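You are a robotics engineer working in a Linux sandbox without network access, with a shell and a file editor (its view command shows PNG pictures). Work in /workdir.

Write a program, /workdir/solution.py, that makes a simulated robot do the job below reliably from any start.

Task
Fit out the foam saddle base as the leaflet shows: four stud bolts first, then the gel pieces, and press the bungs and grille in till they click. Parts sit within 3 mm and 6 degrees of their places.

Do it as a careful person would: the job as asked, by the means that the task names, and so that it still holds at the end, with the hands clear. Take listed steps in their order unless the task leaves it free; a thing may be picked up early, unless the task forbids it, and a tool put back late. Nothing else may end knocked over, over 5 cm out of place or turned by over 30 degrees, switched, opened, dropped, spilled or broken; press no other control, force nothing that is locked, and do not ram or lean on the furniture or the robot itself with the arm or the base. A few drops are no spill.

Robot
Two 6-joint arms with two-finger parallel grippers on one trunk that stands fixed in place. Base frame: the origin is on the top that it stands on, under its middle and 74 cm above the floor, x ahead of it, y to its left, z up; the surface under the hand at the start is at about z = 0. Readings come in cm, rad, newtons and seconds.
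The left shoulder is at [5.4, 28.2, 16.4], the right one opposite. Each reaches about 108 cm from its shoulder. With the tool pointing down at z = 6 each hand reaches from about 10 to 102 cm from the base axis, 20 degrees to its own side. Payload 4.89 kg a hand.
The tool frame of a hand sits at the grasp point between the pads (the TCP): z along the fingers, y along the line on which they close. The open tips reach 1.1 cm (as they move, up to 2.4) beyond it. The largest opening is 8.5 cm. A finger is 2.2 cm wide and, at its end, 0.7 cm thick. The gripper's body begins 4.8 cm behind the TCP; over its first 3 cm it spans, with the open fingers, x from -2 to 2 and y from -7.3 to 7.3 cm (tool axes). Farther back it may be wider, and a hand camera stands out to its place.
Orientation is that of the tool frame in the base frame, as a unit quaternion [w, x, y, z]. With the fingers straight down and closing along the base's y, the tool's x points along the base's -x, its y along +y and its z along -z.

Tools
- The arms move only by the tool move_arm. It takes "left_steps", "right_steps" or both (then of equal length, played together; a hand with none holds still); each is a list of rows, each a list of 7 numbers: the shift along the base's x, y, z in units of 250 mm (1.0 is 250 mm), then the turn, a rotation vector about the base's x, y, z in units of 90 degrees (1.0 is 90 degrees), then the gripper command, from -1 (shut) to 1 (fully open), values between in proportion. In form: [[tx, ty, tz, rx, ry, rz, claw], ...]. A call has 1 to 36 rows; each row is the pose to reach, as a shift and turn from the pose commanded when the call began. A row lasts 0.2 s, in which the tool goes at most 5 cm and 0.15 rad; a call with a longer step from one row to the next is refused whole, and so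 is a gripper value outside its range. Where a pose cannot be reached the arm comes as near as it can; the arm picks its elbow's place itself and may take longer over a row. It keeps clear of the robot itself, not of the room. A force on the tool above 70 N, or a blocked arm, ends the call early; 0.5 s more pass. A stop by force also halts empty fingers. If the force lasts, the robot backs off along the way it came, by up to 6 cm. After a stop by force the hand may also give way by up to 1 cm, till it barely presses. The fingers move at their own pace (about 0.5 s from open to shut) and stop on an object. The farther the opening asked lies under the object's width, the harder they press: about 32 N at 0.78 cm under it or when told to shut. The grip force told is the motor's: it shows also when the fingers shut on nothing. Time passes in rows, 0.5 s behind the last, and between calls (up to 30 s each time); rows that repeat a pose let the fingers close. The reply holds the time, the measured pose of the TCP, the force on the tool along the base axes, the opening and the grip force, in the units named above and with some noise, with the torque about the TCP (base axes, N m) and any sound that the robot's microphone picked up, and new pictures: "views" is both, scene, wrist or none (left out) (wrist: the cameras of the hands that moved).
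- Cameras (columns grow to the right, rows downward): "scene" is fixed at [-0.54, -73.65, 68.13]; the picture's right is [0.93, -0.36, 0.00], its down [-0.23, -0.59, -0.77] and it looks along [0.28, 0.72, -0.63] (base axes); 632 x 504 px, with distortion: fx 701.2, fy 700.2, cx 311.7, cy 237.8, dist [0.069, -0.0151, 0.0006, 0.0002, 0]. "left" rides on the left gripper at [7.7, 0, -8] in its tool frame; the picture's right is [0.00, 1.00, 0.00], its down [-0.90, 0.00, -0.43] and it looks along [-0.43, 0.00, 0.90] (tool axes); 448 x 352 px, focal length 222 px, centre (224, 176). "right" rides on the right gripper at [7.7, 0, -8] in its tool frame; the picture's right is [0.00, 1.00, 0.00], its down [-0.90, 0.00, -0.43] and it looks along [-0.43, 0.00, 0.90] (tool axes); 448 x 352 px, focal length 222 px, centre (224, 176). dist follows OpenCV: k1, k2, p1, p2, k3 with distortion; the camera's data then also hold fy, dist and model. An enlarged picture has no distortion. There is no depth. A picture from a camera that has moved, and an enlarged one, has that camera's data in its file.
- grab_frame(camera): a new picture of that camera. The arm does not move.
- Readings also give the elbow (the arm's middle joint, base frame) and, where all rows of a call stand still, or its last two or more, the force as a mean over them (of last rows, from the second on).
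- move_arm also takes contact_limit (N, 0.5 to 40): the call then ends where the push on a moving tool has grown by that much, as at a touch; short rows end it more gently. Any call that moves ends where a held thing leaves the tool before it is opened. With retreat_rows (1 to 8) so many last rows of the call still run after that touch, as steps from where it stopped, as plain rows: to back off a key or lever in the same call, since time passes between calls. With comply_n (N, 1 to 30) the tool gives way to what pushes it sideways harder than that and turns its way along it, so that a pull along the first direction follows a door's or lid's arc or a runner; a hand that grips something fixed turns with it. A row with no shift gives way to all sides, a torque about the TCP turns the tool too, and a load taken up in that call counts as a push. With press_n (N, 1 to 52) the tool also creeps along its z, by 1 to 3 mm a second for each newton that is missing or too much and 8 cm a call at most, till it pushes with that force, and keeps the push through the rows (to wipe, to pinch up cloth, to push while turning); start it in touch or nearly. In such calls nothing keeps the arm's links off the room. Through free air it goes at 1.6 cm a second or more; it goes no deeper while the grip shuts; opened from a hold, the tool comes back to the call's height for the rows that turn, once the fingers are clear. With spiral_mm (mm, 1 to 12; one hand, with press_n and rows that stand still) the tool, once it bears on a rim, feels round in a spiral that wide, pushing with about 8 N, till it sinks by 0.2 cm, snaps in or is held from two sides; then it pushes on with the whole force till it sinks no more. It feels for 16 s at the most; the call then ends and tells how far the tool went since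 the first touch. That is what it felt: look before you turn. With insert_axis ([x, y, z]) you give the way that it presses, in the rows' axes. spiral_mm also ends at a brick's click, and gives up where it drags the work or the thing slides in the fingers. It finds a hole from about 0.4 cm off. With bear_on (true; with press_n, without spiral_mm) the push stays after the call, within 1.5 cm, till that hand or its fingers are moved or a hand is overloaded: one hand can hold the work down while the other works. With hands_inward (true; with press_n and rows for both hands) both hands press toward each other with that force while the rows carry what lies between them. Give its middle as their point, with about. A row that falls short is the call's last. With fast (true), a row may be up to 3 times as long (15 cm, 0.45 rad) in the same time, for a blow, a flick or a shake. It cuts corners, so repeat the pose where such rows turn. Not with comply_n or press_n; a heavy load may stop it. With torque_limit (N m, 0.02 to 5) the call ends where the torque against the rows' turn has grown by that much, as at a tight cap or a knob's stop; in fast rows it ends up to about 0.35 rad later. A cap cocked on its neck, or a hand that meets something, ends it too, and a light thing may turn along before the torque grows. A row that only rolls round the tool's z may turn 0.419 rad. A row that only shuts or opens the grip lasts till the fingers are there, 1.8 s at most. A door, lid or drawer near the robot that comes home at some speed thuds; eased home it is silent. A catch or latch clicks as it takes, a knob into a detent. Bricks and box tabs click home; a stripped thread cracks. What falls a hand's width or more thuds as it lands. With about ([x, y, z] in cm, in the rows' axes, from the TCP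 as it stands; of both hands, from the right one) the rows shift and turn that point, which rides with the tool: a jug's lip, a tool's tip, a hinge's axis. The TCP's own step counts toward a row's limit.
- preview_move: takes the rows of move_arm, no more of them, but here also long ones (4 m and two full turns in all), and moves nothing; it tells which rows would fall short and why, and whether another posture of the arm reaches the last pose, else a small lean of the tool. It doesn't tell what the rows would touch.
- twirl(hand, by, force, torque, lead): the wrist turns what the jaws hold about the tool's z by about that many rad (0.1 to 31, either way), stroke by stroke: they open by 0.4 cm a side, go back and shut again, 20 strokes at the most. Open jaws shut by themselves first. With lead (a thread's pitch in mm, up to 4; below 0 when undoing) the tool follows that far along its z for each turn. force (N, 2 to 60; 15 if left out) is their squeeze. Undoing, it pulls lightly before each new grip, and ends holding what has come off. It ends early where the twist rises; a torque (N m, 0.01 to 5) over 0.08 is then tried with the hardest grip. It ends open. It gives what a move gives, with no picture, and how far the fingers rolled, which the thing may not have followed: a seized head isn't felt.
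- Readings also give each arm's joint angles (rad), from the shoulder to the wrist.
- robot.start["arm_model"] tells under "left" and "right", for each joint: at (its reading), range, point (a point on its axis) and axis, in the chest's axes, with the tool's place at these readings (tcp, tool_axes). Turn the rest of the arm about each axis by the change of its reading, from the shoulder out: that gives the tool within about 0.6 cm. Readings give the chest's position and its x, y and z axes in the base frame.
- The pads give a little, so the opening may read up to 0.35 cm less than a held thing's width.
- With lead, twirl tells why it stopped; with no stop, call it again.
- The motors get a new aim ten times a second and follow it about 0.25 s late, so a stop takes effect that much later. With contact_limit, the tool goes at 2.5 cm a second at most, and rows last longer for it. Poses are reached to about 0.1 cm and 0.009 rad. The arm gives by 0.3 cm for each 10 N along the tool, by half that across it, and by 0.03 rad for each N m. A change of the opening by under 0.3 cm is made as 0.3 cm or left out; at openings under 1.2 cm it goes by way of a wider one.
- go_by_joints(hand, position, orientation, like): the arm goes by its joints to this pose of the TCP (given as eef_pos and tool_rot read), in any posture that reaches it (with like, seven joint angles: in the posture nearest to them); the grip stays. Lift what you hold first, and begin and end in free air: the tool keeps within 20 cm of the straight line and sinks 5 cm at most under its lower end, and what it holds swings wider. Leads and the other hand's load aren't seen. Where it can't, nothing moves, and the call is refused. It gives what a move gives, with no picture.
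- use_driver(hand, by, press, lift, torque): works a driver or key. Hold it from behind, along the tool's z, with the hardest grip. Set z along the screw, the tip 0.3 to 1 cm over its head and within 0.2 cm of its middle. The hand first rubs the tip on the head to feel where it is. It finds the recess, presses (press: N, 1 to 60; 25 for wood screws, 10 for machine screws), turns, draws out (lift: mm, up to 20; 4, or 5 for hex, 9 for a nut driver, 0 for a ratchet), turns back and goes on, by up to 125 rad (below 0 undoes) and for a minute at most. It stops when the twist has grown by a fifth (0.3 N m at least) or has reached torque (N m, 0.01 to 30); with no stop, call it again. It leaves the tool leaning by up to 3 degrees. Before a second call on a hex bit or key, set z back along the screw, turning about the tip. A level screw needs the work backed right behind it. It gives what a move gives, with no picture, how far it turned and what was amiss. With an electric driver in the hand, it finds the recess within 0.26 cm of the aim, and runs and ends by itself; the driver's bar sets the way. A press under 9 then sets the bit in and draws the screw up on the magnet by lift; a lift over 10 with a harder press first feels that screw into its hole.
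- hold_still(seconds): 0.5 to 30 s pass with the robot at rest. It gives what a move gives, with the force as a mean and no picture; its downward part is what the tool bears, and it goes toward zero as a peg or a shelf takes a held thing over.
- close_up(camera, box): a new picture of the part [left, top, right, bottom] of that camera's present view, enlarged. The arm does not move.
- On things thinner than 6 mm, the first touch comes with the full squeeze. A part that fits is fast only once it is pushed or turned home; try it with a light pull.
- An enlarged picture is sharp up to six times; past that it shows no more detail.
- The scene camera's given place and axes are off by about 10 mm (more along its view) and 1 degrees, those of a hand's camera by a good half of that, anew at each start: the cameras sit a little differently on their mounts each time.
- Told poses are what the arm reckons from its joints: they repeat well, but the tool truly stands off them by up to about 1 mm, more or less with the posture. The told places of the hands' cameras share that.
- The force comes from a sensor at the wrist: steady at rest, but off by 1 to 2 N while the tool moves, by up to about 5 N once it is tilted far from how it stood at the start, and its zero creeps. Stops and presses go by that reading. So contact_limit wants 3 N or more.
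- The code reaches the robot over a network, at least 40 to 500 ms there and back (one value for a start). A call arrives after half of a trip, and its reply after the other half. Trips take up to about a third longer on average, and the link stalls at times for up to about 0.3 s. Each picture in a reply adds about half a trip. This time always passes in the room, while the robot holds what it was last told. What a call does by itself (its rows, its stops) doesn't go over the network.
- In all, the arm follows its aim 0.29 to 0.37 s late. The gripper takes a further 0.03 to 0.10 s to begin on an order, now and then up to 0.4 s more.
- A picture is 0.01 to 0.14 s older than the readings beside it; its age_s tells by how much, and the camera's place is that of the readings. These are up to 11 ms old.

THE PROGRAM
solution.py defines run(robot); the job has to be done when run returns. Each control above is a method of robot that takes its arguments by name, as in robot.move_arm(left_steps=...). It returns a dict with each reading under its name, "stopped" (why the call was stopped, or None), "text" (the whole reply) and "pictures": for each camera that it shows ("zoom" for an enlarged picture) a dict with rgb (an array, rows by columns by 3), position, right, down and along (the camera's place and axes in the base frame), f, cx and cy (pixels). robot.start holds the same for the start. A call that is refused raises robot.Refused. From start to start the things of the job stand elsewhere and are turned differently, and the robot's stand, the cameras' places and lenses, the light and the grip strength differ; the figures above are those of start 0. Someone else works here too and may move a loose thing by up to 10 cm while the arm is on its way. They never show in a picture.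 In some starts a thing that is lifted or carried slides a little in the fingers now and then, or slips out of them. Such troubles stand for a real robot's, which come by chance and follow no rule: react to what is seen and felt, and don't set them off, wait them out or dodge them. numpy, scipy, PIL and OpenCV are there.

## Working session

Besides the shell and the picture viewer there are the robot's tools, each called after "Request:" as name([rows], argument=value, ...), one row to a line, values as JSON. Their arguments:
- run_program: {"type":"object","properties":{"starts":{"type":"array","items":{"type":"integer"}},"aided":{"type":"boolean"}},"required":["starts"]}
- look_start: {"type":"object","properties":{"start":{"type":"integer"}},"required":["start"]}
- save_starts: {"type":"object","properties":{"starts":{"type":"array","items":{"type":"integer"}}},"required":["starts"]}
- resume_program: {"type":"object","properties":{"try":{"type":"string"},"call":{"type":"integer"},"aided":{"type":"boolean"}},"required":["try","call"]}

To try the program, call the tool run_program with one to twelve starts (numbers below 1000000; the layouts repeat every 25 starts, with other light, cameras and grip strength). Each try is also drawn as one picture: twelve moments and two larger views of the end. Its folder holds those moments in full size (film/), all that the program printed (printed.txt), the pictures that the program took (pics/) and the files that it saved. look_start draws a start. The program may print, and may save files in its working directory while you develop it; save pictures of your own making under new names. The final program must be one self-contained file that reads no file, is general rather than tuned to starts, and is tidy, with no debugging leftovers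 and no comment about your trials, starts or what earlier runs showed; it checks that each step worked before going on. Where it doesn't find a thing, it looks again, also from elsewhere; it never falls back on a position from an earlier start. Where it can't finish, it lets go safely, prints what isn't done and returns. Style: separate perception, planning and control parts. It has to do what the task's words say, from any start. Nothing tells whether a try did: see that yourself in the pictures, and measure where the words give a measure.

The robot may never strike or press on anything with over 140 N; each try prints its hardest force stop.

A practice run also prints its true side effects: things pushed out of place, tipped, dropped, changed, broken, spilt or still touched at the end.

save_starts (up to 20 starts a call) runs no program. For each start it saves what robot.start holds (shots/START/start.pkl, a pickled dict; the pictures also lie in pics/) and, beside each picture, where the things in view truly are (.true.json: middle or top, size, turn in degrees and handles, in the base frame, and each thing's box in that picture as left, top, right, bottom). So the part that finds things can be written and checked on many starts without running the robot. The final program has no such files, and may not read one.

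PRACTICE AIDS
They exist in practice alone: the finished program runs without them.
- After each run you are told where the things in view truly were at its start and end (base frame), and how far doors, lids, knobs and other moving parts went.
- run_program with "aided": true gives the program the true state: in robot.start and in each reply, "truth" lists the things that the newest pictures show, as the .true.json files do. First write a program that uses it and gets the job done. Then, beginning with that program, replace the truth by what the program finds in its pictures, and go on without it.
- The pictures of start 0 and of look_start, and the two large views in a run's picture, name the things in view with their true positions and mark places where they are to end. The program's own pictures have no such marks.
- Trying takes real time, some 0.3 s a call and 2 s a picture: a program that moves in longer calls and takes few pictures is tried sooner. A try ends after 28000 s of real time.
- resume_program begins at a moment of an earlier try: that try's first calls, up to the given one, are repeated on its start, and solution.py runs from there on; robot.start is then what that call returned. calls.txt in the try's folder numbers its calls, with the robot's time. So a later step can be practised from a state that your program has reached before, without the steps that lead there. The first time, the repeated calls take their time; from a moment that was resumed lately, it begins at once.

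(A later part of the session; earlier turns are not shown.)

```bash
cd /workdir/dev/src; cat 50* 52*
```

```text
# A view is a distance, a yaw and a tilt, the angles in degrees.
OVERVIEWS = [(42, 30, 8), (48, 70, 20), (40, -20, 25)]
SEARCH_VIEWS = [(34, 20, 22), (34, 70, 0), (34, 120, 22)]
CALIBRATION_VIEWS = [(27, -50, 25), (25, 20, 0), (27, 20, 40), (27, 110, 20), (42, 60, 15)]
SURVEY_TILES = [(10, 15), (10, 35), (-6, 35), (-6, 15), (-22, 15), (-22, 35)]
CLOSE_OFFSETS = [(6, 3, 10), (-1.5, 0, 9)]
POSSIBLE, CERTAIN = 0.2, 0.27     # qualities of a fit


class Bench:
    """Keeps track of where things are, by looking.  One arm works; the other is parked."""

    def __init__(self, robot):
        self.arms = [Arm(robot, "left"), Arm(robot, "right")]
        self.arm = self.arms[-1]
        self.board = self.saddle = None
        self.loose = []     # parts as last seen
        self.fitted = []    # seats that hold their part
        self.blanks = []    # sightings that a close look did not bear out
        self.laid_up = Z    # where the top faced of the part that was last set down

    def terrain(self, parts=None, arm=None):
        """The terrain with these loose parts (else all), as an arm finds it."""
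        if self.saddle is None:
            return Terrain.unseen()
        idle = next(other for other in self.arms if other is not (arm or self.arm))
        parts = (self.loose if parts is None else parts) + [
            Part(seat.kind, self.saddle @ seat.pose) for seat in self.fitted]
        return Terrain(self.board, self.saddle, TRUNK + [idle.linkage.parked_shoulder]
                       + [each.linkage.plinth for each in self.arms]
                       + [solid for part in parts for solid in part.solids])

    @property
    def clicks(self):
        return sum(arm.clicks for arm in self.arms)

    @property
    def empty_seats(self):
        return [seat for seat in SEATS if seat not in self.fitted]

    def besides(self, part):
        return [other for other in self.loose if other is not part]

    def lies_in(self, part, seat):
        offset = part.middle - part.kind.middle(self.saddle @ seat.pose)
        return part.kind is seat.kind and part.upright and norm(offset) < 0.35

    def spares(self, kind):
        return [part for part in self.loose
                if part.kind is kind and not any(self.lies_in(part, seat) for seat in SEATS)]

    def mark_fitted(self, seat):
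        seated = Part(seat.kind, self.saddle @ seat.pose)
        self.loose = [part for part in self.loose if norm((part.middle - seated.middle)[:2]) > 1.5]
        self.fitted.append(seat)

    def note_laid(self, part):
        self.loose.append(part)
        self.laid_up = part.pose[:3, 2]

    def park(self):
        self.arm.go([self.arm.linkage.parked], self.terrain())

    def use(self, arm):
        if arm is not self.arm:
            self.park()
            self.arm = arm

    def view(self, target, size, distance, yaw, tilt):
        """A picture of a target from about this distance and direction, in degrees."""
        terrain, arm = self.terrain(), self.arm
        arm.opening = FULL_OPENING
        arm.go(camera_views(terrain, target, distance, yaw * arm.linkage.inward, tilt), terrain)
        return arm.look(target, size)

    def views(self, requests):
        """The pictures of those of the requested views that can be reached."""
        pictures = []
        for request in requests:
            with suppress(Trouble):
                pictures.append(self.view(*request))
        return pictures

    def locate_saddle(self):
        for view in OVERVIEWS:
            pictures = self.views([(TABLE_MIDDLE, 200, *view)])
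            saddle = find_saddle(pictures[0], self.fitted) if pictures else None
            if saddle is not None:
                self.saddle = levelled(saddle)
                if self.board is None or norm((self.saddle - self.board)[:3, 3]) > 1:
                    self.board = self.saddle
                return
        raise Trouble("the saddle base is not to be seen")

    def track_saddle(self, target, covering=()):
        """Measure the saddle anew from where the hand is, since it lies loose."""
        for size, reaches in ((14, (9, 6, 4, 2)), (26, (14, 10, 6, 4, 2))):
            picture = self.arm.look(target, size)
            saddle = follow_saddle(picture, self.saddle, self.fitted, reaches, covering)
            if saddle is not None:
                self.saddle = saddle
                return picture
        raise SaddleLost("the saddle base is not where it was")

    def calibrate_camera(self):
        """Find how the working hand's camera sits on its mount, and its colour cast."""
        for swerve in (0, 25, -25):
            self.locate_saddle()
            pictures = self.views([(self.saddle[:3, 3], 22, distance, yaw + swerve, tilt)
                                   for distance, yaw, tilt in CALIBRATION_VIEWS])
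            result = calibrate(pictures, self.saddle)
            if result:
                self.arm.camera.eye, self.saddle = result
                self.board = self.saddle
                self.arm.camera.gain = self.arm.camera.gain * white_balance(pictures, self.saddle)
                return
        raise Trouble(f"the {self.arm.name} camera could not be calibrated")

    def far_half(self, swerve=0):
        """Pictures of the half of the table that lies across from the working arm."""
        side = self.arm.linkage.inward
        return self.views([(place(self.board, (x, y * side, -6)), 27, 34,
                            swerve + (70 if x > -10 else 110), 20 if y > 20 else 5)
                           for x, y in SURVEY_TILES])

    def prepare(self):
        for arm in self.arms:
            arm.go([shifted(arm.aim, X * min(OPEN_SPACE - arm.aim[0, 3], 0))], self.terrain())
        pictures = []
        for arm in self.arms:
            self.use(arm)
            self.calibrate_camera()
            pictures += self.far_half()
        self.take_stock(pictures, lambda point: True)

    def search(self, kind, pictures, within, count, least):
        """Loose parts of a kind in the pictures, at places where within(point) holds."""
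        terrain = self.terrain([])
        taken = [part.middle for part in self.blanks if part.kind is kind] + [
            place(self.saddle @ seat.pose, kind.grip) for seat in self.fitted
            if seat.kind.colour == kind.colour]

        def wanted(point):
            return (within(point) and terrain.in_work_area(point)
                    and all(norm((point - other)[:2]) > 1.5 for other in taken))

        return find_parts(kind, pictures, terrain, wanted, count, least) if pictures else []

    def take_stock(self, pictures, within):
        """Replace what is known of the loose parts in a region by what the pictures show."""
        self.loose = [part for part in self.loose if not within(part.middle)]
        for kind in KINDS:
            count = (sum(seat.kind is kind for seat in self.empty_seats)
                     - sum(part.kind is kind and part.quality > 0.5 for part in self.loose))
            if count > 0:
                self.loose += self.search(kind, pictures, within, count, POSSIBLE)

    def look_around(self, point):
        target = np.r_[point[:2], min(self.terrain([]).height(point), SADDLE_TOP) + 1]
        pictures = self.views([(target, 28, *view) for view in SEARCH_VIEWS])
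        self.take_stock(pictures, lambda other: norm((other - point)[:2]) < 13)

    def look_everywhere(self, swerve):
        pictures = []
        for arm in sorted(self.arms, key=lambda arm: arm is not self.arm):
            self.use(arm)
            pictures += self.far_half(swerve)
            pictures += self.views([(self.saddle[:3, 3], 27, 34, swerve, 10)])
        self.blanks = self.blanks[len(self.blanks) // 2 + 1:]
        self.take_stock(pictures, lambda point: True)

    def come_close(self, target, offset, yaw):
        arm, terrain = self.arm, self.terrain()
        arm.opening = FULL_OPENING
        arm.go(close_views(arm.linkage, terrain, target, offset, yaw), terrain)

    def examine(self, sighting, yaw):
        """The part as close looks show it: two, or four unless it is plainly upright."""
        kind, target, pictures = sighting.kind, sighting.middle, []
        for swerve in (0, 2):
            for offset in CLOSE_OFFSETS:
                self.come_close(target, offset, yaw + swerve)
                pictures.append(self.arm.look(target, kind.size + 3))
            found = self.search(kind, pictures, lambda p: norm((p - target)[:2]) < 3, 1, CERTAIN)
            found = [tell_faces(pictures, part, self.laid_up) for part in found]
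            if found[0].upright if found else sighting.quality < CERTAIN:
                break
        self.loose = [part for part in self.besides(sighting)
                      if not any(norm(part.middle - other.middle) < 1 for other in found)] + found
        if not found:
            self.blanks.append(sighting)
            raise Trouble(f"no {sighting.kind.name} shows where one was seen")
        return found[0]

    def inspect(self, seat):
        """Whether a part lies in the seat, as seen from one of three sides."""
        for yaw in yaw_of(self.arm.aim) + np.array([0, 1.5, -1.5]):
            target = place(self.saddle, seat.pose[:3, 3] * (1, 1, 0))
            self.come_close(target, (2, 0, 9), yaw)
            unknown = np.vstack([place(self.saddle, seat.rim) + Z * lift for lift in (0, 1)])
            try:
                if is_seated(self.track_saddle(target, [unknown]), seat, self.saddle):
                    return True
            except SaddleLost:
                self.locate_saddle()
        return False

    def review(self):
        """Look at each fitted part that still shows, and strike off any that has left its seat."""
        for seat in [seat for seat in self.fitted if seat.kind is not BOLT]:
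            if not self.inspect(seat):
                self.fitted.remove(seat)


ATTEMPTS, ROUNDS = 12, 3
APPROACH, HOVER, HOP = 3.0, 3.0, 0.4
HOME = 0.2      # a part this near to the floor of its pocket is right in
PROBE = 0.3     # a catch lets a part this far in with hardly any force
GEL_PRESS, CATCH_PRESS = 8, 30
PRESS_POINTS = [(0, 0), (0.3, 0), (-0.3, 0), (0, 0.3), (0, -0.3), (0, 0)]   # in lengths and widths
PECKS = [[(0, 0), (0, 0)], [(0, 0), *disc(0.12, 6)], [(0, 0), *disc(0.24, 8)], disc(0.38, 10)]


class Fitter:
    """Brings a part into one seat."""

    def __init__(self, bench, seat):
        self.bench, self.seat, self.kind = bench, seat, seat.kind
        self.hold = None        # the pose of the held part in the tool frame
        self.earlier_clicks = bench.clicks
        self.may_be_in = False  # a part has left the fingers near the seat
        self.setbacks = []      # the arm and the place of each attempt that failed

    @property
    def arm(self):
        return self.bench.arm

    @property
    def clicked(self):
        return self.bench.clicks > self.earlier_clicks

    def grasp_choices(self, arm, part):
        """Grasps that let the part be fitted; after them, those that let it be turned or moved."""
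        kind, linkage = self.kind, arm.linkage
        terrain = self.bench.terrain(self.bench.besides(part), arm)
        for grasp in islice(grasps(linkage, part, terrain, fitting_holds(kind)), 40):
            if placements(linkage, self.seat, grasp, terrain):
                yield grasp
        for grasp in islice(grasps(linkage, part, terrain, turning_holds(kind)), 40):
            poses = set_downs(linkage, kind, grasp, turned_attitudes(kind, grasp.hold), terrain)
            if next(poses, None) is not None:
                yield replace(grasp, cost=grasp.cost + 5, fitting=False)
        for grasp in islice(grasps(linkage, part, terrain, pinches(part)), 30):
            yield replace(grasp, cost=20, fitting=False, give=grasp.width - 0.4)

    def choices(self):
        """Parts, each with an arm to take it and a likely yaw of the hand, best first.

        What lies on the saddle goes first.  What seems out of reach may yet get a closer look.
        """
        ranked = []
        for part, arm in product(self.bench.spares(self.kind), self.bench.arms):
            offset = part.middle - arm.linkage.base
            cost, yaw = 30 - norm(offset) / 10, bearing(offset)
            grasp = next(self.grasp_choices(arm, part), None)
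            if grasp:
                cost, yaw = grasp.cost, yaw_of(grasp.pose)
            cost += sum(1 + (other is arm) for other, at in self.setbacks
                        if norm(at - part.middle) < 2)
            cost += (arm is not self.arm) + 10 * max(0.5 - part.quality, 0)
            in_the_way = part.quality > CERTAIN and part.middle[2] > SADDLE_TOP - POCKET_DEPTH
            ranked.append((cost - 15 * in_the_way, (part, arm, yaw)))
        return cheapest_first(ranked)

    def pick(self, part):
        """Take hold of the part.  Returns the grasp in which it is held."""
        arm, terrain = self.arm, self.bench.terrain()
        for grasp in self.grasp_choices(arm, part):
            before = backed_off(grasp.pose, APPROACH)
            way = arm.route(before, terrain, [grasp.pose, shifted(grasp.pose, Z * APPROACH)])
            if way:
                break
        else:
            raise Trouble(f"the {arm.name} hand cannot get at the part")
        arm.opening = grasp.opening
        arm.travel(way)
        if not still_there(arm.look(part.middle, self.kind.size + 3), part, self.bench.terrain([])):
            raise Trouble("the part is no longer where it was")
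        grasp = self.take(grasp)
        self.bench.loose.remove(part)
        return grasp

    def take(self, grasp):
        """Close in on a grasp and shut the fingers.  Returns the grasp as it came out."""
        arm = self.arm
        if arm.follow([grasp.pose], 0.5, contact_limit=TOUCH):
            arm.set_opening(0)
        if not -grasp.give < arm.width - grasp.width < 0.3:
            arm.set_opening(grasp.opening)
            arm.travel([backed_off(grasp.pose, APPROACH)], 1)
            raise Trouble("the fingers did not close on the part")
        self.hold = shifted(grasp.hold, step_between(arm.pose, grasp.pose)[:3] * (1, 0, 1))
        arm.load = place(self.hold, self.kind.corners)
        return replace(grasp, hold=self.hold)

    def shorten_grip(self, goal):
        """Stand the held part on the saddle behind its seat, and take it again by its top."""
        arm, kind = self.arm, self.kind
        stand = self.bench.saddle @ shifted(goal, (-kind.length, 0, POCKET_DEPTH))
        arm.travel([shifted(stand @ inv(self.hold), Z)], 1)
        arm.lower(self.bench.terrain())
        arm.release()
        grasp = self.take(top_grasp(kind, stand, straightened(arm.aim)[:3, :3]))
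        arm.travel([shifted(arm.aim, Z * HOP)], 1)
        self.measure_hold(grasp)
        return grasp

    def measure_hold(self, grasp):
        """See how the part sits in the fingers now."""
        picture = self.arm.look(self.kind.middle(self.arm.pose @ grasp.hold), self.kind.size + 2)
        part = fit_held(picture, self.kind, grasp.hold)
        if part.quality > POSSIBLE:
            self.hold = inv(picture.tool) @ part.pose
            self.arm.load = place(self.hold, self.kind.corners)

    def insert(self, grasp):
        """Lower the held part into its recess, as far as the fingers allow, and let it go."""
        arm, bench, terrain, depth = self.arm, self.bench, self.bench.terrain(), self.seat.depth
        for goal in placements(arm.linkage, self.seat, grasp, terrain):
            home = bench.saddle @ goal @ inv(grasp.hold)
            above, inside = shifted(home, Z * (depth + HOVER)), shifted(home, Z * self.kind.guided)
            way = arm.route(straightened(above), terrain, [above, inside])
            if way:
                break
        else:
            raise Trouble(f"the {arm.name} hand cannot get at the seat")
        for offsets in PECKS:
            arm.travel(way)
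            self.measure_hold(grasp)
            held = Part(self.kind, arm.pose @ self.hold)
            bench.track_saddle(place(bench.saddle @ goal, Z * depth), held.solids)
            if self.kind.caught_at_mouth and offsets is PECKS[0]:
                grasp = self.shorten_grip(goal)
                above = shifted(bench.saddle @ goal @ inv(grasp.hold), Z * (depth + HOVER))
            home = bench.saddle @ goal @ inv(self.hold)
            short = release_height(home, grasp.width, bench.terrain())
            if short > self.kind.guided + 0.15:
                raise Trouble("the part has slid too far in the fingers")
            homes = [shifted(home, above[:3, :3] @ (x, y, 0) * (1, 1, 0)) for x, y in offsets]
            home = self.peck(homes, max(short, self.kind.catch - PROBE))
            if home is not None:
                return self.leave_at(home)
            way = [above, straightened(above)]
        raise Trouble("the part does not go in")

    def peck(self, homes, short):
        """Sink gently toward each pose in turn.  Returns the one where the part enters."""
        arm, height = self.arm, self.seat.depth
        way = [shifted(homes[0], Z * (arm.aim[2, 3] - homes[0][2, 3]))]
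        for home in homes:
            arm.travel(way + [shifted(home, Z * (height + HOP))], 1)
            free = arm.follow([shifted(home, Z * short)], 0.2, contact_limit=TOUCH)
            height = arm.pose[2, 3] - home[2, 3]
            if free or height < self.kind.guided:
                return home
            way = [shifted(home, Z * (height + HOP))]
        return None

    def leave_at(self, home):
        """Let the part go.  One that would tip over at the mouth is pressed through first."""
        arm = self.arm
        if self.kind.caught_at_mouth:
            meets_catch = arm.push(home, TOUCH) > HOME
            sinks_in = meets_catch and arm.push(home, CATCH_PRESS) < HOME
            if not (sinks_in or self.clicked):
                arm.travel([shifted(arm.aim, Z * APPROACH)], 1)
                raise Trouble("the part jams" if meets_catch else "the part finds no catch")
        arm.let_go()

    def set_down(self, grasp):
        """Put the held part on the board, as nearly upright as the hand can turn it."""
        arm, terrain = self.arm, self.bench.terrain()
        self.measure_hold(grasp)
        attitudes = [*turned_attitudes(self.kind, self.hold), [grasp.pose[:3, :3]] * 2]
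        measured = replace(grasp, hold=self.hold)
        poses = set_downs(arm.linkage, self.kind, measured, attitudes, terrain)
        try:
            arm.reach(([shifted(pose, Z * APPROACH), pose] for pose in poses), terrain)
        finally:    # if the hand can't get there, the part is lowered right where it is
            if arm.holding:
                arm.lower(terrain)
                self.bench.note_laid(Part(self.kind, arm.pose @ self.hold, 0))
                arm.let_go()

    def bring(self, sighting, yaw):
        """Take a part to the seat; or, if it lies badly or does not go in, set it down anew."""
        grasp = self.pick(self.bench.examine(sighting, yaw))
        try:
            self.arm.travel([shifted(self.arm.aim, Z * APPROACH)], 1)
            if grasp.fitting:
                self.insert(grasp)
        finally:
            if self.arm.holding:
                self.set_down(grasp)

    def press(self):
        """Push the part down with the shut fingers.  Tells whether it is home then."""
        arm, terrain = self.arm, self.bench.terrain()
        arm.opening = 0
        for point in np.array(PRESS_POINTS) * (self.kind.length, self.kind.width):
            poses = press_poses(arm.linkage, self.seat, point, terrain)
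            above, home = arm.reach([[backed_off(pose, APPROACH), pose] for pose in poses], terrain)
            height = arm.push(home, CATCH_PRESS if self.kind.catch else GEL_PRESS)
            arm.travel([above], 1.5)
            if abs(height) < HOME and (self.clicked or not self.kind.catch):
                return True
        return False

    def attempt(self, number):
        """One go at the seat.  Tells whether it holds its part afterwards."""
        bench, choices = self.bench, [] if self.may_be_in else self.choices()
        if choices:
            sighting, arm, yaw = choices[0]
            self.setbacks.append((arm, sighting.middle))
            arm.parted_at = sighting.middle
            with self.reporting():
                bench.use(arm)
                self.bring(sighting, yaw)
            self.may_be_in = norm((arm.parted_at - (bench.saddle @ self.seat.pose)[:3, 3])[:2]) < 8
        if (self.may_be_in or not choices) and bench.inspect(self.seat):
            if self.kind is BOLT or self.press():
                return True
        self.may_be_in = False
        if choices and number % 4 < 3:
            bench.look_around(arm.parted_at)
        else:
            bench.look_everywhere(swerve=(-40, 25, 0)[number % 3])
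        return False

    @contextmanager
    def reporting(self):
        """Tell of a trouble and carry on."""
        try:
            yield
        except Trouble as trouble:
            print(f"{self.seat.name}: {trouble}; looking again")
            if isinstance(trouble, SaddleLost):
                self.bench.locate_saddle()

    def fit(self):
        for number in range(ATTEMPTS):
            with self.reporting():
                if self.attempt(number):
                    return self.bench.mark_fitted(self.seat)
        raise Trouble(f"the {self.seat.name} could not be fitted")


def fit_out(bench):
    bench.prepare()
    for _ in range(ROUNDS):
        for seat in bench.empty_seats:
            Fitter(bench, seat).fit()
        bench.review()
        if not bench.empty_seats:
            return
    raise Trouble("parts do not stay in their seats")


def run(robot):
    bench = Bench(robot)
    try:
        fit_out(bench)
        print("All parts are fitted.")
    except Trouble as trouble:
        undone = [seat.name for seat in bench.empty_seats] + ["final check"]
        print(f"Stopped: {trouble}.  Not done: {', '.join(undone)}.")
    with suppress(Trouble):
        bench.park()
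```

```bash
cd /workdir/dev/src; cat 30* 32* 40*
```

```text
# ======================================================================================
# Planning
# ======================================================================================

TRAVEL_MARGIN, TRAVEL_HEIGHT = 1.8, 7.0   # the latter clears a standing bolt
BODY_POINTS = np.vstack([box_points(*box, 2.5) for box in BODY_BOXES])
LINK_POINTS = LINK_RADIUS * unit(box_points((-1, 1), (-1, 1), (-1, 0), 1.0))


@lru_cache(maxsize=256)
def hand_points(opening):
    """Points on the hand in the tool frame, closest together on the finger tips."""
    pitches = np.repeat([0.3, 0.6, 1.2, 2.0], 2)
    return np.vstack([box_points(*box, pitch) for box, pitch in zip(finger_boxes(opening), pitches)]
                     + [BODY_POINTS])


@dataclass
class Posture:
    heading: float      # of the upright plane in which the arm folds
    roll: float         # of the hand; at 0 its camera faces away from the shoulder
    links: np.ndarray   # points on the wrist and the forearm
    strain: float       # grows toward the ends of the arm's range


class Linkage:
    """The kinematics of one arm, with its elbow up."""

    def __init__(self, base):
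        self.base, self.inward = base, -np.sign(base[1])
        swung_out = flat(*base[:2], 0, -self.inward * np.radians(120))
        self.parked = swung_out @ frame(DOWN, (44, WRIST_OFFSET * self.inward, 32))
        self.parked_shoulder = place(swung_out, at_height(disc(8) + (0, 14 * self.inward), 60))
        self.plinth = at_height(disc(PLINTH_RADIUS) + base[:2], PLINTH_TOP)

    def posture(self, pose):
        """The arm's posture for a tool pose, or None if that is out of its range."""
        along = pose[:3, 2]
        wrist = pose[:3, 3] - HAND_LENGTH * along - self.base
        distance = norm(wrist[:2])
        if distance < WRIST_OFFSET + 6:
            return None
        heading = bearing(wrist) - self.inward * np.arcsin(WRIST_OFFSET / distance)
        ahead, across, _ = turn(Z * heading).T
        neck = unit(np.cross(along, across))
        cuff = wrist - WRIST_LENGTH * neck
        out, span = cuff @ ahead, np.hypot(cuff @ ahead, cuff[2])
        roll = np.arctan2(np.cross(neck, pose[:3, 0]) @ along, -neck @ pose[:3, 0])
        if not (16 < span < UPPER_ARM + FOREARM - 1.5 and out > 6
                and abs(roll) < 2.9 and abs(along @ across) < 0.88):
            return None
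        rise = np.arctan2(cuff[2], out) + np.arccos(
            (UPPER_ARM ** 2 + span ** 2 - FOREARM ** 2) / (2 * UPPER_ARM * span))
        elbow = UPPER_ARM * (ahead * np.cos(rise) + Z * np.sin(rise))
        chain = [wrist, cuff, ahead * out + Z * cuff[2], elbow]
        spine = self.base + np.vstack([np.linspace(a, b, 5) for a, b in zip(chain, chain[1:])])
        strain = (roll / 2.9) ** 4 + max(24 - span, span - 72, 0) / 8
        return Posture(heading, roll, (spine[:, None] + LINK_POINTS).reshape(-1, 3), strain)

    def coordinates(self, pose):
        """A pose as distance, bearing, height, yaw and lean, the yaw wound as the wrist is."""
        lean = turn_between(-Z, pose[:3, 2])
        offset, posture = pose[:3, 3] - self.base, self.posture(pose)
        wound = posture.heading + posture.roll if posture else bearing(offset)
        yaw = wound + wrap(bearing(lean.T @ -pose[:3, 0]) - wound)
        return np.r_[norm(offset[:2]), bearing(offset), pose[2, 3], yaw, turn_vector(lean)]

    def pose_at(self, coordinates):
        distance, angle, z, yaw, *lean = coordinates
        return frame(turn(lean) @ turn(Z * yaw) @ DOWN,
                     self.base * (1, 1, 0) + turn(Z * angle) @ (distance, 0, z))


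def strain_at(linkage, pose, terrain):
    """How awkward a pose is for the arm; infinite if it is out of range or a link touches."""
    posture = linkage.posture(pose)
    if posture is None or terrain.clearance(posture.links, TRAVEL_MARGIN) < 1:
        return np.inf
    return posture.strain


def routes(linkage, start, goal, terrain, shape):
    """Ways, as lists of poses, on which the points `shape` of the tool clear the terrain."""
    first, last = linkage.coordinates(start), linkage.coordinates(goal)
    distance = norm(goal[:2, 3] - start[:2, 3])
    count = int(max(distance / 1.5, norm(last[3:] - first[3:]) / 0.1)) + 2
    arc = [linkage.pose_at(each) for each in np.linspace(first, last, count)]
    line = np.linspace(start[:3, 3], goal[:3, 3], count)
    bounds = np.maximum(abs(line).max(0), (OPEN_SPACE, 60, np.inf))
    for extra, bow in product((0, 8, 18), (0, 1, 2)):
        way = [frame(pose[:3, :3], np.clip(at + bow * (pose[:3, 3] - at), -bounds, bounds))
               for pose, at in zip(arc, line)]
        heights = line[:, 2].copy()
        for i, pose in enumerate(way):
            points, posture = place(pose, shape), linkage.posture(pose)
            points = np.vstack([points, posture.links]) if posture else points
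            heights[i] += max(TRAVEL_MARGIN - terrain.clearance(points, TRAVEL_MARGIN) + extra,
                              TRAVEL_HEIGHT - points[:, 2].min() + extra, 0)
        for _ in range(10 * count):
            heights[1:-1] = np.maximum(heights[1:-1], (heights[:-2] + heights[2:]) / 2)
        way = [shifted(pose, Z * (z - pose[2, 3])) for pose, z in zip(way, heights)]
        if all(linkage.posture(pose) for pose in way[2:]):
            yield way + [goal]


def sidesteps(linkage, start, terrain, shape):
    """Poses a short, straight and free move away, those toward the table's middle first."""
    inward = unit((TABLE_MIDDLE - start[:3, 3]) * (1, 1, 0))
    for swerve, rise in product((0, 0.8, -0.8, 1.6, -1.6, np.pi), (6, 0)):
        step = turn(Z * swerve) @ inward * 8 + Z * rise
        swept = place(start, shape) + np.linspace(0.1, 1, 19)[:, None, None] * step
        goal = shifted(start, step)
        if terrain.clearance(swept, 0.2) > 0 and strain_at(linkage, goal, terrain) < np.inf:
            yield goal


def paced(way, stride, swing):
    """Poses along a way, at most stride cm and swing rad apart, easing in and out."""
    steps = np.array([step_between(a, b) for a, b in zip(way, way[1:])])
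    lengths = np.maximum(norm(steps[:, :3], axis=1) / stride, norm(steps[:, 3:], axis=1) / swing)
    ends = np.cumsum(lengths + 1e-6)
    rows = np.arange(int(ends[-1]) + 3)
    done = np.cumsum(np.minimum(np.minimum(rows, rows[::-1]) + 1, 3))
    marks = done / done[-1] * ends[-1]
    legs = np.minimum(np.searchsorted(ends, marks), len(steps) - 1)
    return [nudged(way[i], steps[i] * (1 - (ends[i] - mark) / (lengths[i] + 1e-6)))
            for i, mark in zip(legs, marks)]


def camera_views(terrain, target, distance, yaw, tilt):
    """Tool poses that aim the camera at a target: as asked (in degrees), then others."""
    shape = hand_points(FULL_OPENING)
    for swerve, (farther, lower) in product((0, 30, -30, 70, -70), ((0, 0), (8, 10), (18, 20))):
        rotation = (turn(Z * np.radians(yaw + swerve))
                    @ turn(Y * (CAMERA_TILT - np.radians(tilt + lower))) @ DOWN)
        pose = frame(rotation, target - rotation @ place(CAMERA_MOUNT, Z * (distance + farther)))
        if terrain.clearance(place(pose, shape), TRAVEL_MARGIN) > TRAVEL_MARGIN:
            yield pose


def close_views(linkage, terrain, target, offset, yaw):
    """Tool poses with the target at about this offset from the tool, best first.

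    A good one is upright, near the given yaw, and has nothing in its line of sight.
    """
    shape, around, ranked = hand_points(FULL_OPENING), target + at_height(disc(1.2), 0), []
    for change, lean in np.radians(list(product(range(-180, 180, 20), (0, 25, -20, 50)))):
        rotation = turn(Z * (yaw + change)) @ turn(Y * lean) @ DOWN
        pose = frame(rotation, target - rotation @ offset)
        lift = max(TRAVEL_MARGIN - terrain.clearance(place(pose, shape), TRAVEL_MARGIN), 0)
        pose = shifted(pose, Z * lift)
        hidden = terrain.hides(around, (pose @ CAMERA_MOUNT)[:3, 3]).mean()
        ranked.append((strain_at(linkage, pose, terrain) + 0.3 * abs(change) + 1.5 * abs(lean)
                       + 0.15 * lift + 3 * hidden, pose))
    return cheapest_first(ranked)


FINGER_GAP = 0.12      # kept between the fingers and what they must not touch
MOST_LEAN = np.radians(64)
LEANS = (0, 12, -12, 25, -25, 36, -36, 44, -44, 54, -54)
OPENINGS = [(1.8, 0.8, 0), (1.8, 0.2, 0.5), (0.7, 0.2, 1.1), (0.4, 0.1, 3)]   # spare, berth, cost
SLIDES = (0, 0.55, -0.55, 1.2, -1.2)   # of the gripped point, off the middle of the fingers
BITES = (0.55, 0.2)    # how far the finger tips reach past the gripped point
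OVERTURNED = (70, -70, 90, -90, 105, -105, 118, -118, 126, -126, 135, -135)


@dataclass
class Grasp:
    pose: np.ndarray    # of the tool
    hold: np.ndarray    # the part's pose in the tool frame
    opening: float      # before the fingers shut
    width: float        # once they have shut
    cost: float
    fitting: bool = True    # else it serves only to set the part down anew
    give: float = 0.3       # how much farther than expected the fingers may shut


def lean_of(pose):
    return angle_between(pose[:3, 2], -Z)


def backed_off(pose, distance):
    return shifted(pose, -distance * pose[:3, 2])


def straightened(pose):
    return frame(turn_between(pose[:3, 2], -Z) @ pose[:3, :3], pose[:3, 3])


def yaw_of(pose):
    return bearing(-straightened(pose)[:3, 0])


def room_for_hand(pose, shape, terrain, berth=0.2):
    """How far the hand could still sink at a pose, its fingers `berth` away from things."""
    points, body = place(pose, shape), shape[:, 2] < -4.5
    return min(terrain.clearance(points[~body], berth) - FINGER_GAP,
               terrain.clearance(points[body], 0.8) - 0.8)


def spins(degrees):
    return [turn(Z * np.radians(angle)) for angle in degrees]


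def holds(point, width, ways, leans, slides=SLIDES[:3], bites=BITES, cost=0):
    """Ways to hold a part at a point: its pose in the tool frame, the width held and a cost."""
    for way, lean, slide, bite in product(ways, np.radians(leans), slides, bites):
        rotation = turn(Y * lean) @ DOWN @ way
        contact = np.array([slide, 0, tip_reach(width) - bite])
        yield (frame(rotation, contact - rotation @ point), width,
               cost + 2 * lean ** 2 + 0.6 * abs(slide) + 4 * (bites[0] - bite))


def fitting_holds(kind):
    """The holds in which a part can be put into its seat."""
    if not kind.seatings:
        leans = LEANS[:9 if kind is BOLT else 5]
        return holds(kind.grip, kind.width, spins(range(0, 360, 15)), leans)
    slides = SLIDES[:3 if kind is PAD else 5]
    return chain(holds(kind.grip, kind.width, spins((0, 180)), LEANS[:5], slides),
                 holds(Z * kind.grip[2], kind.length, spins((90, 270)), LEANS[:5], cost=1.5))


def turning_holds(kind, leans=LEANS + OVERTURNED):
    """The holds in which a part can be turned toward upright."""
    ways = spins((90, 270) if kind.seatings else range(0, 360, 30))
    if kind is BOLT:
        return chain(holds(kind.grip, kind.width, ways, leans),
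                     holds(Z * kind.height / 2, SHANK_WIDTH, ways, leans, cost=5))
    return holds(Z * kind.height / 2, kind.length, ways, leans)


def squared(part):
    """The part's pose; a round one is spun so that its x points uphill."""
    return part.pose @ flat(0, 0, 0, 0 if part.kind.seatings else bearing(part.pose[2]))


def pinches(part):
    """Any holds by which a part can be lifted out of a tight spot, even if it shifts in them."""
    axes = squared(part)[:3, :3]
    heading = turn(Z * bearing(min(axes.T, key=lambda axis: abs(axis[2]))))
    for solid, spin, roll, pitch in product(part.kind.solids, spins(range(0, 360, 15)),
                                            np.radians((0, 25, -25)), np.radians(LEANS[:7])):
        rotation = (heading @ spin @ turn(X * roll) @ turn(Y * pitch) @ DOWN).T @ axes
        width, (x, y, z) = round(np.ptp(solid @ rotation[1]), 1), abs(rotation[1])
        skew = np.arccos(min(max(x, y, z, 0 if part.kind.seatings else np.hypot(x, y)), 1))
        for slide, bite in product((0, 0.5, -0.5, 0.8, -0.8), (0.4, 0.15, -0.35)):
            contact = np.array([slide, 0, tip_reach(width) - bite])
            if bite > -0.2 * width:
                yield (frame(rotation, contact - rotation @ solid.mean(0)), width,
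                       5 * skew + abs(slide) + 4 * (0.4 - bite))


def grasps(linkage, part, terrain, options):
    """The grasps of a part for which the hand has room, best first."""
    ranked, rest = [], squared(part)
    for hold, width, cost in options:
        pose = rest @ inv(hold)
        if lean_of(pose) < MOST_LEAN and room_for_hand(pose, hand_points(width), terrain) > 0:
            cost += lean_of(pose) ** 2 + pose[2, 1] ** 2 + strain_at(linkage, pose, terrain)
            for spare, berth, risk in OPENINGS:
                grasp = Grasp(pose, hold, min(width + spare, FULL_OPENING), width, cost + risk)
                ranked.append((grasp.cost, (grasp, berth)))
    for grasp, berth in cheapest_first(ranked):
        shape = hand_points(grasp.opening)
        if all(room_for_hand(backed_off(grasp.pose, back), shape, terrain, berth) > 0
               for back in (0, 2, 4)):
            yield grasp


def top_grasp(kind, pose, attitude):
    """The grasp of an upright part by just so much of it as stands out of its pocket."""
    tool = frame(attitude, place(pose, Z * (POCKET_DEPTH + 0.05 + tip_reach(kind.width))))
    return Grasp(tool, inv(tool) @ pose, kind.width + RELEASE, kind.width, 0)


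def turns_about_z(count):
    return [flat(0, 0, 0, yaw) for yaw in np.arange(count) * 2 * np.pi / count]


def release_height(pose, width, terrain):
    """How far above a pose the fingers have to open, so as not to touch anything."""
    return max(-room_for_hand(pose, hand_points(width + RELEASE), terrain), 0)


def placements(linkage, seat, grasp, terrain):
    """The seated poses, in the saddle frame, to which a held part can be brought, best first."""
    ranked = []
    for way_round in turns_about_z(seat.kind.seatings or 24):
        pose = terrain.saddle @ seat.pose @ way_round @ inv(grasp.hold)
        short = release_height(pose, grasp.width, terrain)
        cost = strain_at(linkage, shifted(pose, Z * short), terrain)
        if short < seat.kind.guided:
            facing_middle = -pose[:3, 0] @ unit(terrain.saddle[:3, 3] - pose[:3, 3])
            ranked.append((cost + short - 0.3 * facing_middle, seat.pose @ way_round))
    return cheapest_first(ranked)


def press_poses(linkage, seat, point, terrain):
    """Tool poses with the shut finger tips on a point of a seated part's top, best first."""
    top = terrain.saddle @ seat.pose @ flat(*point, seat.kind.height + tip_reach(0))
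    poses = [top @ way_round @ frame(DOWN)
             for way_round in turns_about_z(2 if seat.kind.seatings else 12)]
    free = [pose for pose in poses if terrain.clearance(place(pose, BODY_POINTS), 0.8) > 0.8]
    return sorted(free, key=lambda pose: strain_at(linkage, pose, terrain))


def free_spots(terrain):
    """Places on the board with room around them, the roomiest first."""
    spots = place(terrain.board, [(x, side * y, BOARD_TOP - SADDLE_TOP) for x in range(-10, 12, 3)
                                   for y in (16, 19, 22, 25) for side in (1, -1)])
    rings = np.array([at_height(disc(radius), 0) for radius in range(12)])
    level = abs(terrain.height(spots[:, None, None] + rings) - BOARD_TOP) < 0.05
    room = level.all(2).cumprod(1).sum(1)
    return [spots[i] for i in np.argsort(-room) if room[i] > 4]


def turned_attitudes(kind, hold):
    """Attitudes of the hand that set a held part down upright if they can, else on its side.

    The part may be let go at a slant from which it drops the right way, so each attitude
    comes with the one in which the part would be at rest.
    """
    pitch = np.arctan2(hold[0, 2], -hold[2, 2])
    rests = ([(0, 2), (BOLT_REST_TILT, 15)] if kind is BOLT
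             else [(0, 70 if kind is PAD else 35), (90, 10)])
    for (tilt, slant), most in product(np.radians(rests), np.radians((54, 47, 43, 39, 34, 25))):
        wanted = pitch - np.copysign(tilt, pitch)
        lean = np.clip(wanted, -most, most)
        if abs(lean - wanted) <= slant and abs(hold[1, 2]) < 0.5:
            yield turn(Y * lean) @ DOWN, turn(Y * wanted) @ DOWN


def set_downs(linkage, kind, grasp, attitudes, terrain):
    """Tool poses that set a held part on a free spot from which it can be taken again."""
    shape, spots = hand_points(grasp.width + RELEASE), free_spots(terrain)[:16]
    for pair, spot, way in product(attitudes, spots, spins(range(0, 360, 30))):
        turned = (about_middle(kind, way @ each @ grasp.hold[:3, :3], spot) for each in pair)
        held, rested = (resting_on(kind, each, BOARD_TOP) for each in turned)
        pose, part = held @ inv(grasp.hold), Part(kind, rested)
        room = room_for_hand(pose, shape, terrain, 0.8)
        again = fitting_holds(kind) if part.upright else turning_holds(kind)
        if (room > -0.3 and strain_at(linkage, pose, terrain) < 0.5
                and next(grasps(linkage, part, terrain, again), None)):
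            yield shifted(pose, Z * max(-room, 0))


# ======================================================================================
# Control
# ======================================================================================

TOUCH = 5        # a careful move ends at this force
ARM_GIVE = 0.07  # the arm springs back by less than this for each newton


class Trouble(Exception):
    """A step did not work out."""


class SaddleLost(Trouble):
    """The saddle base has to be found anew."""


class Arm:
    """One arm with its gripper and its camera."""

    def __init__(self, robot, name):
        self.robot, self.name, self.reply = robot, name, robot.start
        chest = frame(np.transpose(robot.start["chest axes"]), robot.start["chest position"])
        self.linkage = Linkage(place(chest, robot.start["arm_model"][name]["point"][0]))
        self.camera = Camera()
        self.lens = Picture(robot.start["pictures"][name], self.camera, self.width)
        self.bias = self.bias_shown_by(self.lens)
        self.aim, self.opening = self.pose, FULL_OPENING
        self.load = np.empty((0, 3))    # points of the held part, in the tool frame
        self.parted_at = TABLE_MIDDLE   # where the part in work was last known to be
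        self.clicks = 0                 # heard so far

    def reading(self, what):
        return np.array(self.reply[f"{self.name}_{what}"], float)

    def bias_shown_by(self, picture):
        """How far the tool's position reading is off from where its camera is told to be."""
        return self.reading("eef_pos") - picture.tool[:3, 3]

    @property
    def pose(self):
        rotation = Rotation.from_quat(np.roll(self.reading("tool_rot"), -1))
        return frame(rotation.as_matrix(), self.reading("eef_pos") - self.bias)

    @property
    def width(self):
        return float(self.reading("width"))

    @property
    def holding(self):
        return len(self.load) > 0

    @property
    def shape(self):
        """Points on the hand, as it is and as it will open, and on what it holds."""
        return np.vstack([hand_points(self.width), hand_points(self.opening), self.load])

    def unload(self):
        self.load, self.parted_at = self.load[:0], self.pose[:3, 3]

    def rows(self, poses):
        claw, rows, last = np.clip(2 * self.opening / FULL_OPENING - 1, -1, 1), [], np.zeros(3)
        for pose in poses:
            short = turn_vector(pose[:3, :3] @ self.aim[:3, :3].T)
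            last = min(short, short - 2 * np.pi * unit(short), key=lambda way: norm(way - last))
            shift = pose[:3, 3] - self.aim[:3, 3]
            rows.append(np.r_[shift / 25, last / (np.pi / 2), claw].tolist())
        return {f"{self.name}_steps": rows}

    def can_follow(self, way):
        picks = np.unique(np.linspace(0, len(way) - 1, 36).round().astype(int))
        try:
            reply = self.robot.preview_move(**self.rows([way[i] for i in picks]))
        except self.robot.Refused:
            return False
        return "every row is in reach" in reply["text"]

    def play(self, poses, **options):
        """Go through these poses, one a row.  Tells whether the arm got to the end."""
        for rows in np.array_split(poses, -(-len(poses) // 24)):
            try:
                self.reply = self.robot.move_arm(**self.rows(rows), **options)
            except self.robot.Refused as refusal:
                raise Trouble(f"a move was refused: {refusal}") from refusal
            self.aim = rows[-1]
            self.clicks += any(sound in self.reply["text"] for sound in ("snap", "click"))
            if self.holding and ("left the tool" in self.reply["text"] or self.width < 0.3):
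                self.aim = self.pose
                self.unload()
                raise Trouble("the part slipped out of the fingers")
            if self.reply["stopped"] or "out of reach" in self.reply["text"]:
                self.aim = self.pose
                return False
        return True

    def follow(self, way, stride=3.5, settle=3, **options):
        return self.play(paced([self.aim] + way, stride, 0.12) + way[-1:] * settle, **options)

    def travel(self, way, stride=3.5):
        """Follow a way through free air, and bring the aim in step with where that ends."""
        if not self.follow(way, stride):
            raise Trouble(f"the {self.name} arm: {self.reply['stopped'] or 'out of reach'}")
        drift = step_between(self.aim, self.pose)
        beyond_scatter = norm(drift.reshape(2, 3), axis=1) > (0.11, 0.01)
        self.aim = nudged(self.aim, drift * np.repeat(beyond_scatter, 3))

    def route(self, goal, terrain, then=()):
        """A way to the goal after which the arm can go on through `then`, or None."""
        for way in routes(self.linkage, self.aim, goal, terrain, self.shape):
            if self.can_follow(way + list(then)):
                return way
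        return None

    def leave_corner(self, terrain):
        """Step aside if no route leads away from here.  Tells whether the arm did."""
        if not self.route(self.linkage.parked, terrain):
            for goal in sidesteps(self.linkage, self.aim, terrain, self.shape):
                if self.can_follow([goal]):
                    self.travel([goal], 1.5)
                    return True
        return False

    def reach(self, sequences, terrain):
        """Go to the start of the first sequence of poses that the arm can do, and return it."""
        for options in tee(islice(sequences, 30), 3):
            for poses in options:
                within_range = strain_at(self.linkage, poses[0], terrain) < np.inf
                way = within_range and self.route(poses[0], terrain, poses[1:])
                if way:
                    self.travel(way)
                    return poses
            if not self.leave_corner(terrain):
                break
        raise Trouble(f"the {self.name} arm has no free way")

    def go(self, goals, terrain):
        self.reach(([goal] for goal in goals), terrain)

    def set_opening(self, opening):
        self.opening = opening
        return self.play([self.aim] * 4)

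    def push(self, pose, force):
        """Sink toward a pose, and on, till the tool presses with this force.

        Returns how far above the pose the tool then stands.
        """
        self.follow([shifted(pose, -Z * force * ARM_GIVE)], 0.2, settle=1, contact_limit=force)
        return self.pose[2, 3] - pose[2, 3]

    def lower(self, terrain):
        """Sink straight down till the held part or the hand is about to touch."""
        room = min(terrain.clearance(place(self.aim, self.load)),
                   room_for_hand(self.aim, hand_points(self.width + RELEASE), terrain))
        self.follow([shifted(self.aim, -Z * max(room, 0))], 0.3, contact_limit=TOUCH)

    def release(self):
        self.unload()
        self.set_opening(min(self.width + RELEASE, FULL_OPENING))

    def let_go(self):
        """Open the fingers a little and draw them out."""
        self.release()
        self.travel([shifted(backed_off(self.aim, 2), Z * 2)], 1.5)

    def look(self, target, size):
        """An enlarged picture that takes in `size` cm around a target."""
        lens, camera = self.lens, self.pose @ CAMERA_MOUNT @ self.camera.eye
        depth = max((target - camera[:3, 3]) @ camera[:3, 2], 1)
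        half = lens.size / 2 * np.clip(size * lens.focal / depth / lens.size[1], 0.17, 1)
        middle = np.clip(lens.project(target, camera), half, lens.size - half)
        box = np.r_[np.ceil(middle - half), np.floor(middle + half)].astype(int).tolist()
        reply = self.robot.close_up(camera=self.name, box=box)
        picture = Picture(reply["pictures"]["zoom"], self.camera, self.width)
        bias = self.bias_shown_by(picture)
        self.aim, self.bias = shifted(self.aim, self.bias - bias), bias
        return picture
```

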